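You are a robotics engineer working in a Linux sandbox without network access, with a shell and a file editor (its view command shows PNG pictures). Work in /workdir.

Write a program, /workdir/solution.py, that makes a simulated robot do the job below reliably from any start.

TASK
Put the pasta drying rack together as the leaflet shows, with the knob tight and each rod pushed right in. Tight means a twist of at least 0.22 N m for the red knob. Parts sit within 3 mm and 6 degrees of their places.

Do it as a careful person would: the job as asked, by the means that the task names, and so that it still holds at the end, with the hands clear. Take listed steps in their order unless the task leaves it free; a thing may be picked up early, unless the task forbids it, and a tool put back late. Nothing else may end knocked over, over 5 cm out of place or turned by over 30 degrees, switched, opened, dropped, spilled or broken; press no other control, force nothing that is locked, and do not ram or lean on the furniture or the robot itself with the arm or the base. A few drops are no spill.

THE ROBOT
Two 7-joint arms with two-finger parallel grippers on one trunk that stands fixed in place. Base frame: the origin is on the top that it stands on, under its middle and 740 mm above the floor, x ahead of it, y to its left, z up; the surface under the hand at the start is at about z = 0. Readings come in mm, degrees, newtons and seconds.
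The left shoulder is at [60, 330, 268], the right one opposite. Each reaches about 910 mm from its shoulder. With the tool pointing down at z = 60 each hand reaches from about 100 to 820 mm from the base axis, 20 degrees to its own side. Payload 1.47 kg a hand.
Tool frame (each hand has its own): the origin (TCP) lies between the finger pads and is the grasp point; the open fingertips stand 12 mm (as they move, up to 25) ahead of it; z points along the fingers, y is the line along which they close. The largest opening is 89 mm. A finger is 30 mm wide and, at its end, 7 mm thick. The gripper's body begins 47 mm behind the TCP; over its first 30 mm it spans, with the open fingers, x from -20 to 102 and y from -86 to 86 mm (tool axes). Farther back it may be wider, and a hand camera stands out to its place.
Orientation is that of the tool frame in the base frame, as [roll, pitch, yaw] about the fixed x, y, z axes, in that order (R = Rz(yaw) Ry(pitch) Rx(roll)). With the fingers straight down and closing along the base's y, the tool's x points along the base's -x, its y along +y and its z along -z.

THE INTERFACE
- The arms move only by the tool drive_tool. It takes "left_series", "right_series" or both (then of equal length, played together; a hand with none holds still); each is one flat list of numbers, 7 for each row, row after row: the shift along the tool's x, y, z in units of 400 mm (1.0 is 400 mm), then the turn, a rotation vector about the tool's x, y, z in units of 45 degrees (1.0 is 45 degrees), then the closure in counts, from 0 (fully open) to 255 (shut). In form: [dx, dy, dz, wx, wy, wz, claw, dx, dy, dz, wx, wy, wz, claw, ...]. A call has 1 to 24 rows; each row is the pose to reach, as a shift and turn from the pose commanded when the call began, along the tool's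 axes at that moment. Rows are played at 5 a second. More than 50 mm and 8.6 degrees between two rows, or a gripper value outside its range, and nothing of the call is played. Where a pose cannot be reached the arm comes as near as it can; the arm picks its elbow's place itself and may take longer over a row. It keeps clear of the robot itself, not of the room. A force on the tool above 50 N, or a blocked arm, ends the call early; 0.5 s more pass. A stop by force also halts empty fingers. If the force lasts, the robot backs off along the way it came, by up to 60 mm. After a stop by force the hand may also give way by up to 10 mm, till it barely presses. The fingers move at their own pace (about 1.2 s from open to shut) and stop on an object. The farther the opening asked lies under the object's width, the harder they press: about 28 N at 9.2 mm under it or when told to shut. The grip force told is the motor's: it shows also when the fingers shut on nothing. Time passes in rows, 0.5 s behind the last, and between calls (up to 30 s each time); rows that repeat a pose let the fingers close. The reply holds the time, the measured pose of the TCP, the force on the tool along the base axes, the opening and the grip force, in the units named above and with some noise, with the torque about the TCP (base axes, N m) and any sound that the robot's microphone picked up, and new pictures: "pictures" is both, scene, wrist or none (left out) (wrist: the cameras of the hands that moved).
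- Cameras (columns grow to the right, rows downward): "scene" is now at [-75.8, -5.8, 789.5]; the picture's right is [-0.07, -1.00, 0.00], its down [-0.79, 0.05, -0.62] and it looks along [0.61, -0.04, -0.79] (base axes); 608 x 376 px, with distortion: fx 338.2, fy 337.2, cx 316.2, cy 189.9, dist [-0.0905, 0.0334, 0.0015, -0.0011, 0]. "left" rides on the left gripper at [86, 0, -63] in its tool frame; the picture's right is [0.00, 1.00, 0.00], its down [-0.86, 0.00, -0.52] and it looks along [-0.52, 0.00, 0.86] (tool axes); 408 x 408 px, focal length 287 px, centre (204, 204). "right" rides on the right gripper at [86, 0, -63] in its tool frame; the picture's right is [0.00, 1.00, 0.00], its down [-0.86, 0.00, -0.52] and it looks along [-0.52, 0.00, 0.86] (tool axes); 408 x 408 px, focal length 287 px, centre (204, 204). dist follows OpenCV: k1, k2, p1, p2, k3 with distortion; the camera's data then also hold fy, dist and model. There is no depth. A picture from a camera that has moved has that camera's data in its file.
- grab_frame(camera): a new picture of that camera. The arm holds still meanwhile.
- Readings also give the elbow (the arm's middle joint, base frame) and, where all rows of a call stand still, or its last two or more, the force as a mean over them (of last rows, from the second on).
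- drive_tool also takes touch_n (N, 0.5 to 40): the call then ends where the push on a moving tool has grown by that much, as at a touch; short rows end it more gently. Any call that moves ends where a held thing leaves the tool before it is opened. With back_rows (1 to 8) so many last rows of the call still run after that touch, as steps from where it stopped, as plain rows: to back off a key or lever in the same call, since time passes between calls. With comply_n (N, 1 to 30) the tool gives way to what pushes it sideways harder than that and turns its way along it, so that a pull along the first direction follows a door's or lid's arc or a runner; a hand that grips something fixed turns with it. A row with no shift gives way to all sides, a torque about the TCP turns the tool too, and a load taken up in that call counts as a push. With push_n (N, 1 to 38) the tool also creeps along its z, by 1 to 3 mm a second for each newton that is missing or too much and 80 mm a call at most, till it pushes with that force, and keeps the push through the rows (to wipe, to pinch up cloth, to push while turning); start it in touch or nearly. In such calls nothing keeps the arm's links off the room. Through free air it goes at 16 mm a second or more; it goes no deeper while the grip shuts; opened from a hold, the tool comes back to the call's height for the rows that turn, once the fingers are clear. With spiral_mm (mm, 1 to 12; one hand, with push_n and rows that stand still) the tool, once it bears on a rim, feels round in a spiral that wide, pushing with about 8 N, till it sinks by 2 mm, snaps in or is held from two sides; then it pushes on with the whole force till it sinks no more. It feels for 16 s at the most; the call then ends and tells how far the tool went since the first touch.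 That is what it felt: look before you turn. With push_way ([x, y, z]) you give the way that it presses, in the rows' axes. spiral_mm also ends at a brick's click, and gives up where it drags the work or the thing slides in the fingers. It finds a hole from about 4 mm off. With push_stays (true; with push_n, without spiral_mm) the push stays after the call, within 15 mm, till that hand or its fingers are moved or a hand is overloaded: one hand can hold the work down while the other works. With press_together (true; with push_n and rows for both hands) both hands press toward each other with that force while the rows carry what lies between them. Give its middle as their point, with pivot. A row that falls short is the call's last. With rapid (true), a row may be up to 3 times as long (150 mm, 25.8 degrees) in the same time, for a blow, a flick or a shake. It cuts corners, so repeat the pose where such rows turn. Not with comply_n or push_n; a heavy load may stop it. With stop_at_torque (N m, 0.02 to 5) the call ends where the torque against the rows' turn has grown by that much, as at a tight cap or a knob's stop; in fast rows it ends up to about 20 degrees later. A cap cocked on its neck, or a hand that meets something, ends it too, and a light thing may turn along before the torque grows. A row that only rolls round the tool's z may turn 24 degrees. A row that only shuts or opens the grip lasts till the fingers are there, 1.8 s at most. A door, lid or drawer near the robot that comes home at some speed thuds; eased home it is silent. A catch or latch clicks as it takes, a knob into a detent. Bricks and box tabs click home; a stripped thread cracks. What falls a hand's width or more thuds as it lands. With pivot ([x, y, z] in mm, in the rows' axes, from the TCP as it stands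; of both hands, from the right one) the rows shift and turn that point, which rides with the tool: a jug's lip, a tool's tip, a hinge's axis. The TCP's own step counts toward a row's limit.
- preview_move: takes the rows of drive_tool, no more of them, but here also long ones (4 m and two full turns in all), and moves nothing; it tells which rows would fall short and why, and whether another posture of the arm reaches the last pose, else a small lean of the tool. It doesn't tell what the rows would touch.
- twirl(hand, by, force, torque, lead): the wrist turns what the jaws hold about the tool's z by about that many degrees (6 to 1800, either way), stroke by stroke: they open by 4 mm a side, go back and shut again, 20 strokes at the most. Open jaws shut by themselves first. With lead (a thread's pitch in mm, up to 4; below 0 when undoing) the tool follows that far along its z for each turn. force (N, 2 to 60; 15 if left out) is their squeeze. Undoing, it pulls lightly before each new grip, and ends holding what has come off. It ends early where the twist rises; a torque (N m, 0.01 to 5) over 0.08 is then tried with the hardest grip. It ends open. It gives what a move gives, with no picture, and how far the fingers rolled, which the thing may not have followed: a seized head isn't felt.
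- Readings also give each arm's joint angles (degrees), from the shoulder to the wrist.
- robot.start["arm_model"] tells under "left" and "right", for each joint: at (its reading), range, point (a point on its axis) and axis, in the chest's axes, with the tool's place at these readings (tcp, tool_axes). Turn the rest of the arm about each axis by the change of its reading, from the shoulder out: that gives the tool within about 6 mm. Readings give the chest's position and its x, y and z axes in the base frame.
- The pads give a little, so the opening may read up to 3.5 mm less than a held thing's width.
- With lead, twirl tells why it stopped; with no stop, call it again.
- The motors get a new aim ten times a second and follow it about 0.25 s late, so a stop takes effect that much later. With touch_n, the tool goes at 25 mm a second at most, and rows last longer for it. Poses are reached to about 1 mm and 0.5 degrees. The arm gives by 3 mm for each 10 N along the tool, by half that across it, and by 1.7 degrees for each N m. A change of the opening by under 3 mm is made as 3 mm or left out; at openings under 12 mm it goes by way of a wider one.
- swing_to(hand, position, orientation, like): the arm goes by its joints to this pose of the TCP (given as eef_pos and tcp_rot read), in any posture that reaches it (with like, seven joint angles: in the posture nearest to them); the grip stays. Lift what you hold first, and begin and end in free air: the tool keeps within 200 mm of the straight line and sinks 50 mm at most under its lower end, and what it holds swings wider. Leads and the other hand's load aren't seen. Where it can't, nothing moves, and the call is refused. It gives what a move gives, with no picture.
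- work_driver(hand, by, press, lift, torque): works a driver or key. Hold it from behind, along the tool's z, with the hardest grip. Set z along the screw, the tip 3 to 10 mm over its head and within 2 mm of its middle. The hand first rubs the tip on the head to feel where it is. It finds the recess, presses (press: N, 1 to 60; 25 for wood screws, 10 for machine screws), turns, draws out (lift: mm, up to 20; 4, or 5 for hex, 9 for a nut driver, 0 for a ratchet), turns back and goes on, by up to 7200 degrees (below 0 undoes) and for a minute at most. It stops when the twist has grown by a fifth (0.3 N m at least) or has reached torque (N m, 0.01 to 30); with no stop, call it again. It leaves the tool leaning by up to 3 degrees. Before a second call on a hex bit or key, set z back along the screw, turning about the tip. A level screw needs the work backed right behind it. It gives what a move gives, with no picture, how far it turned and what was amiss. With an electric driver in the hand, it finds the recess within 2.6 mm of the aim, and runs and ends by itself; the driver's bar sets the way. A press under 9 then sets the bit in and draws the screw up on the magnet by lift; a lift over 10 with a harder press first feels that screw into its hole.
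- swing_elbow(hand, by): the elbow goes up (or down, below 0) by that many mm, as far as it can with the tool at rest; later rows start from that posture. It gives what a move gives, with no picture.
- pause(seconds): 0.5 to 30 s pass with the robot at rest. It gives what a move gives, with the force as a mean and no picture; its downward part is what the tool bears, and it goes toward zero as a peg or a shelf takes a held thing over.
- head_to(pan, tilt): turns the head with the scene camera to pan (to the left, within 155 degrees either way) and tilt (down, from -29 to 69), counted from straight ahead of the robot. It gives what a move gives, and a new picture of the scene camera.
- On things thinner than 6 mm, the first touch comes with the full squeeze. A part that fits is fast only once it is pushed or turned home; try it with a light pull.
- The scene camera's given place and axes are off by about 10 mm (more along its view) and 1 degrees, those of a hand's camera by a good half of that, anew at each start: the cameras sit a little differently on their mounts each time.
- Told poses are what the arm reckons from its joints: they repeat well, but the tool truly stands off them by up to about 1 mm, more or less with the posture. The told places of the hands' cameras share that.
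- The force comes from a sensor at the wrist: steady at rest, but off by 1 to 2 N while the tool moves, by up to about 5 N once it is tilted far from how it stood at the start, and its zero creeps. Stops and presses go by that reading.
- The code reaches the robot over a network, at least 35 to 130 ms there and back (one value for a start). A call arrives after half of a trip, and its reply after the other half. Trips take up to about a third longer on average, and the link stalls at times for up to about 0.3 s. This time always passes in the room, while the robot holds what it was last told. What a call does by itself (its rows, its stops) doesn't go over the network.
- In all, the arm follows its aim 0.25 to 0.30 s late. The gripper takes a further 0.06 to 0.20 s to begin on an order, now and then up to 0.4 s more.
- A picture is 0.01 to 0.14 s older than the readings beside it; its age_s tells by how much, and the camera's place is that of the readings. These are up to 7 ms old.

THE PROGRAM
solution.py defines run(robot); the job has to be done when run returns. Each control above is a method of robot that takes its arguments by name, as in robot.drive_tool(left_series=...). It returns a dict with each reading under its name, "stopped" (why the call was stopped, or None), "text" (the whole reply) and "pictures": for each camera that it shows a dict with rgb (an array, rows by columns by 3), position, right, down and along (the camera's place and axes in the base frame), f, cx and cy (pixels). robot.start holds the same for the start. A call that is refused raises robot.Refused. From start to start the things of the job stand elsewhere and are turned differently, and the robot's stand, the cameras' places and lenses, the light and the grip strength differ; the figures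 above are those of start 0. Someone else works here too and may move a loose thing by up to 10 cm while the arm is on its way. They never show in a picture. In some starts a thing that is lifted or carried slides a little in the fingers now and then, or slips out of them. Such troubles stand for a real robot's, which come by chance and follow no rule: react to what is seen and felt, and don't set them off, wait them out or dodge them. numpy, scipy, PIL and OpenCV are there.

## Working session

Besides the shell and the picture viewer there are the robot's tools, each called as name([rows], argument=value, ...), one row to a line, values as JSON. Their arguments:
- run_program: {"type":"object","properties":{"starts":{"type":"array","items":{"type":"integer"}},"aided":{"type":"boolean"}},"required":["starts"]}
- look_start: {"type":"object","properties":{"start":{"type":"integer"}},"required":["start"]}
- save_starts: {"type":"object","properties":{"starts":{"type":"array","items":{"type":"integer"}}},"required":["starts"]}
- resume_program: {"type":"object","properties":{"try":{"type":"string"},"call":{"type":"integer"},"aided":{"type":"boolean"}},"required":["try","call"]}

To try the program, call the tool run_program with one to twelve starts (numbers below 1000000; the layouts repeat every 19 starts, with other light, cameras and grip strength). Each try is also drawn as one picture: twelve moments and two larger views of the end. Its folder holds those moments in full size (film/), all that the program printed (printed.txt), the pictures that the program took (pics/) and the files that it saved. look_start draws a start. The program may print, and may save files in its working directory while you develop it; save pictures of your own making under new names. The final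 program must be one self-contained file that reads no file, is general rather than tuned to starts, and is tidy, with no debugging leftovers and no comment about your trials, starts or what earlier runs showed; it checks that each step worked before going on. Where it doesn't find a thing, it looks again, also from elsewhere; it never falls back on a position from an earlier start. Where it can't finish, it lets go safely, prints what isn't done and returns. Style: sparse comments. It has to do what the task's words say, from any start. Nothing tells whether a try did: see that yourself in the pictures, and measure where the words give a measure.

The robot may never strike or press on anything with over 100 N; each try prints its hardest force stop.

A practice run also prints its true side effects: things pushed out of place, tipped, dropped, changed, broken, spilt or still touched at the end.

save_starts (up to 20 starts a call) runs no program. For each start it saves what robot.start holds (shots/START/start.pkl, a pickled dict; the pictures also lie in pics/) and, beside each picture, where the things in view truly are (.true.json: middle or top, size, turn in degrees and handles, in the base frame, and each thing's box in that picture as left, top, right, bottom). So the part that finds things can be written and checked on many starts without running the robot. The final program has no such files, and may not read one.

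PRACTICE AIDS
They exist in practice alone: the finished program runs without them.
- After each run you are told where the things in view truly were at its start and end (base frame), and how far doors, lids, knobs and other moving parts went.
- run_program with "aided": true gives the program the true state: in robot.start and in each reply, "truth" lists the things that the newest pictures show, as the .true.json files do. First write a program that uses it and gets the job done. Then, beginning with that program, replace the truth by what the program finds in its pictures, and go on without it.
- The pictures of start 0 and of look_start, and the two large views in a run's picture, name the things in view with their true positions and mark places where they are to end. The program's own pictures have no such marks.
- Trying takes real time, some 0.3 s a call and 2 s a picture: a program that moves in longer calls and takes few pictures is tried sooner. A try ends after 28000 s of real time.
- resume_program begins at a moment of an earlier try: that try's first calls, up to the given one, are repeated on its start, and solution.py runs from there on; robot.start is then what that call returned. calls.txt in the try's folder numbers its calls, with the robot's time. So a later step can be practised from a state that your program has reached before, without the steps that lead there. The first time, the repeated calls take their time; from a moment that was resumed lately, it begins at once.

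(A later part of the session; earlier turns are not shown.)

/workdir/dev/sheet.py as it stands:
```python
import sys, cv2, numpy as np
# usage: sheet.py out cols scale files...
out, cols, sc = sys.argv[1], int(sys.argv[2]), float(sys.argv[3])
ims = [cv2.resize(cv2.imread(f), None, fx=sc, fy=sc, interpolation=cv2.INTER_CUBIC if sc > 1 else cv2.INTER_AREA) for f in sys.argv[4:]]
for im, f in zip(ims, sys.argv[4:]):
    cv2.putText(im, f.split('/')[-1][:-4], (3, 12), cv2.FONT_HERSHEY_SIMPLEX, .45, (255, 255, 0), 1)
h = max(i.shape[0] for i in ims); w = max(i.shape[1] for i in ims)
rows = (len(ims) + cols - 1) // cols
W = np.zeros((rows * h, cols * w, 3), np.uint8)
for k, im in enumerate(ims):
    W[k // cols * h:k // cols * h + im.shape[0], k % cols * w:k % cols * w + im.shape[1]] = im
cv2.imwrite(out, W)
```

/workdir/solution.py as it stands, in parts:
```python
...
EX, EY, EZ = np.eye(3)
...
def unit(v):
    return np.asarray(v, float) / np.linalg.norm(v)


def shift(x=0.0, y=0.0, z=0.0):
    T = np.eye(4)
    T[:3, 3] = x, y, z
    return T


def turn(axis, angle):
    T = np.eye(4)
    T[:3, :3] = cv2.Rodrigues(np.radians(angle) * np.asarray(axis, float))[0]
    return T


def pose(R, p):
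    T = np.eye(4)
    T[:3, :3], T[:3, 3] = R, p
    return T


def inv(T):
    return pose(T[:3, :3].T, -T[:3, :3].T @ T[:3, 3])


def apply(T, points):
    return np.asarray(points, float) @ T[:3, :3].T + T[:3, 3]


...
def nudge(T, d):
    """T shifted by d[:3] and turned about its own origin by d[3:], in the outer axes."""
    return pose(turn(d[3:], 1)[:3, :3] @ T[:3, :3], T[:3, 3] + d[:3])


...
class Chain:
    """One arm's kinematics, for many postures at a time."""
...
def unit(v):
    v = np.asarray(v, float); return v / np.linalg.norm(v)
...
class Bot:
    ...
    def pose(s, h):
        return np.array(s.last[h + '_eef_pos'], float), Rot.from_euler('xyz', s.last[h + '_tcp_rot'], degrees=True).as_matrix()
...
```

```bash
cd /workdir && head -c 5200 runs/005_start2/printed.txt | cut -c1-260; python3 dev/sheet.py /tmp/s.png 4 1.1 runs/005_start2/fing{0,100,200,255}.png
```

```text
like [  61.9   -5.4  -36.7  118.2   -4.3   65.5 -173. ] [False] got [ 129.1  -66.   -68.9  111.5  -59.7   99.2 -172.4] 1.9 [ 479.7 -149.9  250.1]
  pause [ 479.7 -150.   250. ] [-179.8, -0.1, -120.2] 4.5
  pause [ 479.7 -150.   250. ] [-179.8, -0.1, -120.2] 5.6
  move [0, 0, -50] [ 127.8  -68.4  -73.7  116.7  -63.6   94.  -171.2] pred [ 127.9  -69.2  -73.4  116.7  -64.    94.5 -171.3] [ 480.2 -149.7  200.1] 6.9
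  move [0, 0, -100] [ 127.3  -71.5  -78.9  120.8  -68.7   89.8 -169.9] pred [ 127.2  -71.4  -79.   120.8  -68.5   89.6 -170.3] [ 479.8 -150.   150.1] 8.1
  move [0, 0, 0] [ 128.6  -65.3  -69.2  111.6  -59.3   98.4 -172.6] pred [ 128.8  -65.4  -69.2  111.5  -59.3   98.5 -172.8] [ 480.3 -151.   249.7] 9.6
  move [80, 0, 0] [ 150.   -89.4  -56.    93.   -86.7  123.9 -175.4] pred [ 143.7  -78.   -66.4   93.5  -75.5  112.2 -173. ] [ 559.5 -149.7  248. ] 11.2
  move [0, 0, 0] [ 144.6  -93.2  -52.5  109.5  -79.6  126.1 -163.9] pred [ 144.8  -93.4  -52.5  109.2  -79.7  126.4 -163.7] [ 479.9 -149.8  250.8] 12.7
like [ 127.   -61.3  -70.8  111.9  -56.3   95.1 -173. ] [False] got [ 129.   -65.9  -68.9  111.4  -59.7   99.1 -172.5] 1.4000000000000004 [ 480.3 -150.2  250.3]
  pause [ 480.2 -150.   250.3] [180.0, 0.1, -120.1] 15.2
  pause [ 480.2 -150.   250.3] [180.0, 0.1, -120.1] 16.4
  move [0, 0, -50] [ 127.6  -68.6  -73.7  116.9  -63.6   93.9 -171.4] pred [ 127.9  -69.3  -73.4  116.7  -64.1   94.6 -171.2] [ 479.7 -150.1  199.6] 17.6
  move [0, 0, -100] [ 127.2  -71.8  -78.9  120.8  -68.7   89.8 -170.1] pred [ 127.2  -71.4  -79.   120.8  -68.5   89.5 -170.3] [ 479.9 -150.5  149.6] 18.7
  move [0, 0, 0] [ 128.7  -65.4  -69.1  111.6  -59.2   98.5 -172.7] pred [ 128.8  -65.5  -69.1  111.5  -59.3   98.6 -172.8] [ 479.7 -149.5  250.7] 20.4
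  move [80, 0, 0] [ 150.8  -90.9  -54.3   93.3  -88.3  125.4 -175.4] pred [ 143.8  -78.   -66.4   93.5  -75.5  112.2 -173. ] [ 559.2 -149.9  249.2] 21.8
  move [0, 0, 0] [ 145.8  -95.2  -51.   109.6  -81.1  128.3 -163.2] pred [ 146.1  -95.1  -51.1  109.2  -81.1  128.3 -163.4] [ 479.5 -151.4  249.8] 23.3
right hand would fall short: row 2 (row 2: joint 2, 7 at its end (1 is at the shoulder); short by 309.0 mm and 0.0 degrees; another posture of the arm reaches the last pose)
t: 23.3
left_eef_pos: [449.7, 349.9, 329.9]
left_tcp_rot: [-180.0, 0.0, 179.9]
left_contact_force: [0.1, -0.1, 0.2]
left_ft_torque: [0.02, 0.04, 0.0]
left_width: 88.8
left_finger_force: 0.0
left_joint angles: [47.4, -24.1, -40.7, 117.2, -15.6, 81.9, -168.6]
left_elbow: [28.8, 413.7, 552.0]
right_eef_pos: [479.5, -151.4, 249.8]
right_tcp_rot: [-179.9, 0.1, -120.2]
right_contact_force: [-0.2, -0.4, 0.0]
right_ft_torque: [0.05, -0.03, -0.01]
right_width: 88.8
right_finger_force: 0.0
right_joint angles: [145.8, -95.2, -51.0, 109.6, -81.1, 128.3, -163.2]
right_elbow: [327.0, -462.0, 274.2]
right joints allow a turn about the tool's z of: [360.0, -10.0]
chest position: [-0.0, -0.0, 268.0]
chest axes: [[1.0, 0.0, 0.0], [0.0, 1.0, 0.0], [0.0, 0.0, 1.0]]
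head pan, tilt: [1.8, 53.8]
dict_keys(['stopped', 'text', 't', 'left_eef_pos', 'left_tcp_rot', 'left_contact_force', 'left_ft_torque', 'left_width', 'left_finger_force', 'left_joint angles', 'left_elbow', 'right_eef_pos', 'right_tcp_rot', 'right_contact_force', 'right_ft_torque', 'right_
0 88.8 0.1 [430.4, -41.7, 13.1] [-0.2, -0.1, 0.3] [430.4, -41.8, 13.1] [-0.2, -0.2, 0.3] stopped in row 9 (right hand): the force on the tool changed by as much as was asked; the commanded pose now lies on the row's line, as far along as the tool got
50 72.0 0.4 [430.5, -39.9, 18.9] [0.0, -0.1, 0.4] [430.5, -39.9, 18.9] [-0.2, -0.2, 0.3] stopped in row 15 (right hand): the force on the tool changed by as much as was asked; the commanded pose now lies on the row's line, as far along as the tool got
100 54.0 0.0 [430.5, -40.1, 22.8] [-0.2, -0.4, 0.5] [430.6, -40.0, 22.8] [-0.2, -0.3, 0.3] stopped in row 12 (right hand): the force on the tool changed by as much as was asked; the commanded pose now lies on the row's line, as far along as the tool got
150 36.8 0.1 [429.8, -40.1, 25.0] [-0.5, -0.3, 0.5] [430.0, -40.0, 25.0] [-0.4, -0.2, 0.3] stopped in row 10 (right hand): the force on the tool changed by as much as was asked; the commanded pose now lies on the row's line, as far along as the tool got
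200 18.8 0.1 [430.6, -40.1, 25.5] [0.0, 0.2, 0.5] [430.6, -40.1, 25.5] [-0.1, 0.0, 0.3] stopped in row 9 (right hand): the force on the tool changed by as much as was asked; the commanded pose now lies on the row's line, as far along as the tool got
230 8.0 0.1 [429.9, -40.3, 25.4] [-0.3, -0.1, 0.4] [429.9, -40.3, 25.4] [-0.2, -0.1, 0.5] stopped in row 9 (right hand): the force on the tool changed by as much as was asked; the commanded pose now lies on the row's line, as far along as the tool got
255 0.0 22.4 [430.4, -39.5, 24.6] [-0.1, -0.3, 0.5] [430.4, -39.5, 24.6] [-0.1, -0.3, 0.3] stopped in row 10 (right hand): the force on the tool changed by as much as was asked; the commanded pose now lies on the 
```

View /tmp/s.png

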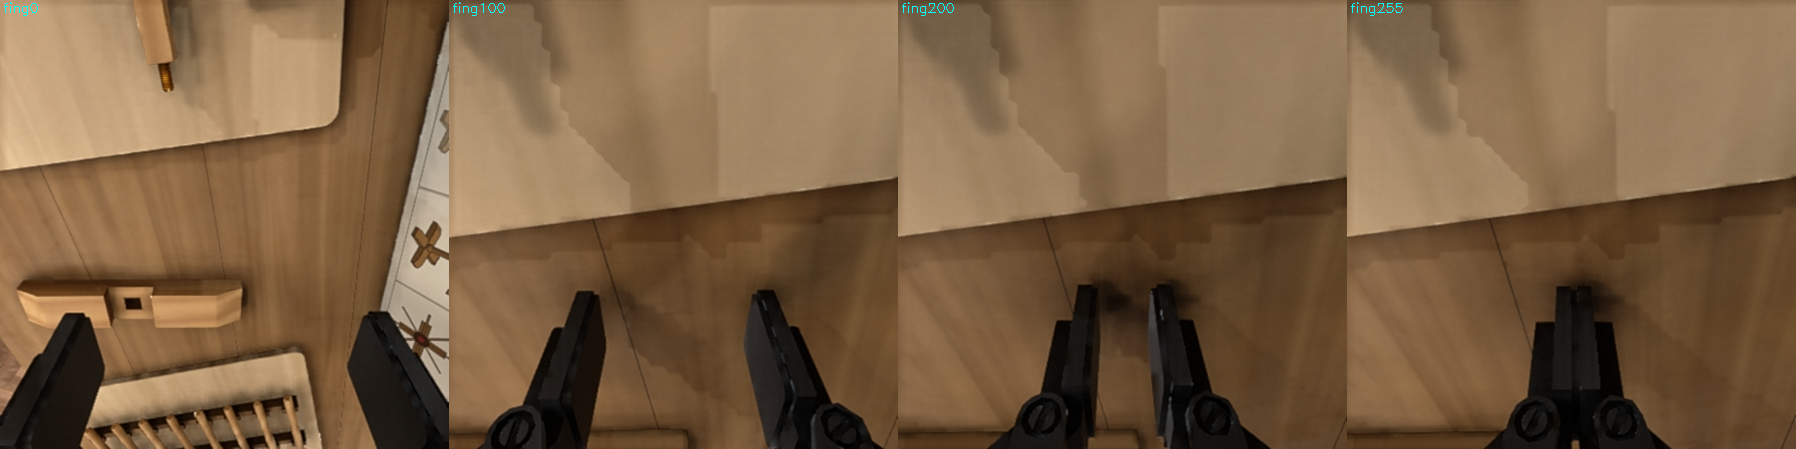

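```bash
cd /workdir
cat > src/b_shapes.py <<'EOF'
# ---------------------------------------------------------------- the parts' shapes

TRAY_Z = 10.0
FOOT_H, POST_SEAT, POST_SHOULDER, SHAFT_TOP, STUD_TOP = 24.0, 23.0, 160.0, 251.3, 267.5
HUB_R, HUB_H, BORE_Z, COLLAR_H, WASHER_H, ROD_HALF = 36.0, 38.0, 14.0, 16.0, 2.5, 75.0
KNOB_HEAD = [(10, 8), (15.5, 13), (17, 17), (17, 24), (13.5, 29.5), (6, 32)]


class Shape:
    """Edges to look for, convex solids that hide things, and surface points to keep clear of."""

    def __init__(self):
        self.edges, self.drums, self.rounds, self.solids, self.skin = [], [], [], [], []

    def line(self, a, b, weight=1.0, spacing=4.0):
        a, b = np.array(a, float), np.array(b, float)
        n = max(3, round(np.linalg.norm(b - a) / spacing))
        along = ((np.arange(n) + 1) / (n + 1))[:, None]
        self.edges.append((a + along * (b - a), np.tile(unit(b - a), (n, 1)), np.full(n, weight)))

    def loop(self, corners, weight=1.0, spacing=4.0):
        for a, b in zip(np.roll(corners, 1, 0), corners):
            self.line(a, b, weight, spacing)

    def square(self, half, z, weight=1.0):
        self.loop([(half, half, z), (-half, half, z), (-half, -half, z), (half, -half, z)], weight, 2.4)

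    def ring(self, radius, T, weight=1.0, n=32):
        out = circle(n)
        self.edges.append((apply(T, out * radius), np.cross(EZ, out) @ T[:3, :3].T, np.full(n, weight)))

    def prism(self, outline, y0, y1, spacing=5.0):
        """A convex outline in x and z, drawn out along y."""
        outline = np.array(outline, float)
        sides = np.roll(outline, -1, 0) - outline
        normals = np.c_[sides[:, 1], -sides[:, 0]] / np.linalg.norm(sides, axis=1)[:, None]
        normals *= np.sign(((outline - outline.mean(0)) * normals).sum(1))[:, None]
        faces = np.c_[normals[:, 0], np.zeros(len(sides)), normals[:, 1], (normals * outline).sum(1)]
        self.solids.append(np.r_[faces, [[0, 1, 0, y1], [0, -1, 0, -y0]]])
        for corner, side in zip(outline, sides):
            for x, z in np.linspace(corner, corner + side, int(np.linalg.norm(side) / spacing) + 1, False):
                self.skin += [(x, y, z) for y in np.linspace(y0, y1, int((y1 - y0) / spacing) + 2)]

    def box(self, xs, ys, zs):
        self.prism([(xs[0], zs[0]), (xs[1], zs[0]), (xs[1], zs[1]), (xs[0], zs[1])], *ys)

    def drum(self, radius, z0, z1, weight=1.0, top=None):
        """A cylinder, or a cone if its top radius differs."""
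        top = radius if top is None else top
        slope = (top - radius) / (z1 - z0)
        faces = np.c_[circle(16)[:, :2], np.full(16, -slope), np.full(16, 0.985 * radius - slope * z0)]
        self.solids.append(np.r_[faces / np.hypot(1, slope), [[0, 0, 1, z1], [0, 0, -1, -z0]]])
        for r, z in np.linspace((radius, z0), (top, z1), int((z1 - z0) / 6) + 2):
            self.skin += list(circle(int(r) + 3) * r + z * EZ)
        for r in np.arange(top - 6, 0, -6):
            self.skin += list(circle(int(r) + 3) * r + z1 * EZ)
        if weight:
            self.drums.append((radius, z0, z1, weight))

    def rounded(self, profile, n):
        """A smooth convex body of revolution: only its outline shows."""
        self.rounds.append((np.concatenate([circle(40) * r + z * EZ for r, z in profile]), n))
        for (r0, z0), (r1, z1) in zip(profile, profile[1:]):
            self.drum(r0, z0, z1, 0, r1)

    def samples(self, eye):
        """Points, directions, weights and edge numbers of all edges, as seen from the eye."""
        edges = list(self.edges)
        for radius, z0, z1, weight in self.drums:
            reach = np.hypot(*eye[:2])
            if reach > radius:
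                z = np.linspace(z0, z1, max(3, round((z1 - z0) / 4)) + 2)[1:-1]
                for sign in (1, -1):
                    a = np.arctan2(eye[1], eye[0]) + sign * np.arccos(radius / reach)
                    points = np.c_[np.tile([radius * np.cos(a), radius * np.sin(a)], (len(z), 1)), z]
                    edges.append((points, np.tile(EZ, (len(z), 1)), np.full(len(z), weight)))
        edges += [outline(points, eye, n) for points, n in self.rounds]
        number = np.concatenate([np.full(len(e[2]), k) for k, e in enumerate(edges)])
        return (*(np.concatenate(column) for column in zip(*edges)), number)

    def hides(self, points, eye, shrink=0.35):
        hidden = np.zeros(len(points), bool)
        for faces in self.solids:
            a = points @ faces[:, :3].T - faces[:, 3] + shrink
            b = faces[:, :3] @ eye - faces[:, 3] + shrink
            cross = a / (a - b + 1e-12)
            enter = np.where(a > 0, np.where(b > 0, 2, cross), 0).max(1)
            hidden |= enter < np.where((a <= 0) & (b > 0), cross, 1).min(1)
        return hidden

    def done(self):
        self.skin = np.array(self.skin)
        self.middle = (self.skin.min(0) + self.skin.max(0)) / 2
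        self.radius = np.linalg.norm(self.skin - self.middle, axis=1).max()
        return self


def circle(n):
    a = np.arange(n) * 2 * np.pi / n
    return np.c_[np.cos(a), np.sin(a), np.zeros(n)]


def outline(points, eye, n):
    """Evenly spread samples of a convex body's outline."""
    rays = points - eye
    rays /= np.linalg.norm(rays, axis=1)[:, None]
    flat = rays @ np.linalg.svd(rays.mean(0)[None])[2].T
    flat = flat[:, 1:] / np.abs(flat[:, :1])
    hull = cv2.convexHull(1e3 * flat.astype(np.float32), returnPoints=False)[:, 0]
    hull = np.r_[hull, hull[0]]
    length = np.r_[0, np.cumsum(np.minimum(np.linalg.norm(np.diff(flat[hull], axis=0), axis=1), 0.4))]
    at = (np.arange(n) + 0.5) * length[-1] / n
    k = np.searchsorted(length, at) - 1
    a, b = points[hull[k]], points[hull[k + 1]]
    share = ((at - length[k]) / (length[k + 1] - length[k]))[:, None]
    return a + share * (b - a), (b - a) / np.linalg.norm(b - a, axis=1)[:, None], np.ones(n)


def foot_shape(notch_up):
    s = Shape()
    notch = [(23, 24), (23, 12), (-23, 12), (-23, 24)] if notch_up else []
    arch = [] if notch_up else [(-23, 0), (-23, 12), (23, 12), (23, 0)]
    side = [(-110, 0), *arch, (110, 0), (110, 14), (85, 24), *notch, (-85, 24), (-110, 14)]
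    for (x0, z0), (x1, z1) in zip(np.roll(side, 1, 0), side):
        for y in (-22, 22):
            s.line((x0, y, z0), (x1, y, z1), 0.3 if z0 == z1 == 0 else 1.0, 6)
        s.line((x1, -22, z1), (x1, 22, z1), 0.3 if z1 == 0 or abs(x1) == 85 else 1.0, 5)
    s.square(8.22, 12 if notch_up else 24)
    for k in (1, -1):
        s.prism([(23 * k, 0), (110 * k, 0), (110 * k, 14), (85 * k, 24), (23 * k, 24)], -22, 22)
    s.box((-25, 25), (-22, 22), (0, 12) if notch_up else (12, 24))
    return s.done()


def post_shape():
    s = Shape()
    for z0, z1, end in ((0, POST_SEAT, 0), (POST_SHOULDER, SHAFT_TOP, SHAFT_TOP)):
        for x, y in ((1, 1), (-1, 1), (-1, -1), (1, -1)):
            s.line((7.6 * x, 7.6 * y, z0), (7.6 * x, 7.6 * y, z1))
        s.square(7.6, end)
    s.box((-7.6, 7.6), (-7.6, 7.6), (0, SHAFT_TOP))
    s.ring(16, shift(z=POST_SEAT))
    s.ring(16, shift(z=POST_SHOULDER))
    s.drum(16, POST_SEAT, POST_SEAT + 9)
    s.drum(16, POST_SEAT + 8, POST_SEAT + 18, 0, 13)
    s.drum(13.1, POST_SEAT + 17, POST_SHOULDER - 17)
    s.drum(13, POST_SHOULDER - 18, POST_SHOULDER - 8, 0, 16)
    s.drum(16, POST_SHOULDER - 9, POST_SHOULDER)
    s.drum(3.5, SHAFT_TOP - 1, STUD_TOP - 1)
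    s.ring(2.6, shift(z=STUD_TOP), 0.5, 12)
    return s.done()


def hub_shape(first_bore):
    s = Shape()
    s.ring(HUB_R, shift(), 0.4, 48)
    s.ring(HUB_R, shift(z=25.9), 1.0, 48)
    s.ring(17, shift(z=25.9), 0.3)
    s.ring(17, shift(z=HUB_H))
    s.square(8.15, HUB_H)
    s.drum(HUB_R, 0, 25.9)
    s.drum(17, 25, HUB_H)
    for k in range(4):
        s.ring(5.15, turn(EZ, first_bore + 90 * k) @ shift(HUB_R - 0.2, 0, BORE_Z) @ turn(EY, 90), 1.0, 16)
    return s.done()


def collar_shape():
    s = Shape()
    s.ring(16.9, shift(), 0.5)
    s.ring(16.9, shift(z=COLLAR_H))
    s.square(8.3, COLLAR_H)
    s.square(8.3, 0)
    s.drum(16.9, 0, COLLAR_H)
    return s.done()


def washer_shape():
    s = Shape()
    for z in (0, WASHER_H):
        s.ring(17, shift(z=z), 1.0 if z else 0.5, 40)
        s.ring(4.1, shift(z=z), 1.0, 16)
    s.drum(17, 0, WASHER_H, 0)
    return s.done()


def knob_shape():
    s = Shape()
    s.ring(10, shift(), 0.7, 20)
    s.drum(10, 0, 9)
    s.rounded(KNOB_HEAD, 48)
    return s.done()


def rod_shape():
    s = Shape()
    s.rounded([(3.5, -ROD_HALF), (5, 2.5 - ROD_HALF), (5, ROD_HALF - 2.5), (3.5, ROD_HALF)], 80)
    return s.done()


def tray_shape(length, width):
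    s = Shape()
    x, y = length / 2, width / 2
    for k in (1, -1):
        s.line((k * x, 12 - y, TRAY_Z), (k * x, y - 12, TRAY_Z), 1.0, 12)
        s.line((12 - x, k * y, TRAY_Z), (x - 12, k * y, TRAY_Z), 1.0, 12)
    s.prism([(-x, 0), (x, 0), (x, TRAY_Z), (-x, TRAY_Z)], -y, y, 10)
    return s.done()


def leaflet_shape():
    s = Shape()
    s.loop([(0, 215, 1), (0, -215, 1), (-155, -215, 255), (-155, 215, 255)], 1.0, 16)
    s.loop([(0, 215, 2), (-195, 215, 2), (-195, -215, 2), (0, -215, 2)], 1.0, 16)
    s.prism([(0, 0), (-155, 255), (-158, 253), (-4, 0)], -215, 215, 10)
    s.prism([(0, 0), (0, 2), (-195, 2), (-195, 0)], -215, 215, 30)
    return s.done()


def finger_tip(width):
    """How far the fingertips stand ahead of the TCP at this opening."""
    return float(np.interp(width, [0, 19, 37, 54, 72, 89], [24.6, 25.2, 24.7, 22.5, 18.6, 12.7]))


def finger_shape(width):
    s = Shape()
    tip = finger_tip(width)
    for half, inner, outer, back, front in ((16, -0.3, 8, 50, -0.5), (14, 4, 16, 50, 13), (20, -1, 30, 90, 36)):
        for k in (1, -1):
            ys = sorted([k * (width / 2 + inner), k * (width / 2 + outer)])
            s.prism([(-half, tip - back), (half, tip - back), (half, tip - front), (-half, tip - front)], *ys, 50)
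    return s.done()


class Body:
    """A thing: T is its pose in the base frame, or in the tool frame of the hand that holds it."""

    def __init__(self, name, shape, T=None):
        self.name, self.shape, self.T, self.hand = name, shape, T, None

    def at(self, tools):
        return self.T if self.hand is None else tools[self.hand] @ self.T


EOF
cat > dev/ov.py <<'EOF'
import glob, pickle, sys
exec(''.join(open(f'/workdir/src/{n}.py').read() for n in ('a_geom', 'b_shapes')))
a = np.radians(31.2)
N = pose(np.column_stack([[0, 1, 0], [-np.cos(a), 0, -np.sin(a)], [-np.sin(a), 0, np.cos(a)]]), [86.2, 0, -63.5]) @ nudge(np.eye(4), np.array([-1.82, -5.66, -1.77, .05, .66, .2]))
def load(f):
    d = pickle.load(open(f, 'rb')); L = d['last']
    T = pose(Rotation.from_euler('xyz', L['right_tcp_rot'], degrees=True).as_matrix(), L['right_eef_pos'])
    return d['pic']['rgb'], T, L['right_width']
def pr(C, P):
    Q = apply(inv(C), P); return 203.5 + 287.1 * Q[:, :2] / Q[:, 2:]
out = []
for f in ('knob_obl', 'post_obl_a', 'washer_obl'):
    im, T, w = load(f'/workdir/runs/004_start2/{f}.pkl'); C = T @ N; K = shift(662.8, -199.6, 10.2); s = knob_shape(); eye = apply(inv(K), C[:3, 3])
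    P, D, W, I = s.samples(eye); uv = pr(C, apply(K, P[~s.hides(P, eye)])); c = uv.mean(0).astype(int) - 45
    im = cv2.resize(im[c[1]:c[1] + 90, c[0]:c[0] + 90, ::-1], None, fx=6, fy=6, interpolation=cv2.INTER_CUBIC)
    for p in (uv - c) * 6 + 2.5: cv2.circle(im, tuple(np.round(p).astype(int)), 1, (0, 255, 0), -1)
    out.append(im)
out2 = []
for f in ('fing0', 'fing100', 'fing230'):
    im, T, w = load(f'/workdir/runs/005_start2/{f}.pkl'); s = finger_shape(w)
    u, v = np.meshgrid(np.arange(408), np.arange(408)); rays = np.c_[(u.ravel() - 203.5) / 287.1, (v.ravel() - 203.5) / 287.1, np.ones(408 * 408)]
    m = s.hides(apply(N, rays * 300), N[:3, 3], 0).reshape(408, 408).astype(np.uint8)
    im = np.clip(im[..., ::-1] * 1.8, 0, 255).astype(np.uint8); cv2.drawContours(im, cv2.findContours(m, cv2.RETR_LIST, cv2.CHAIN_APPROX_NONE)[0], -1, (0, 255, 0))
    out2.append(cv2.resize(im, (540, 540))[250:])
cv2.imwrite('/tmp/s.png', np.vstack([np.hstack(out), np.hstack(out2)]))
EOF
python3 dev/ov.py
```

```text
(no output)
```

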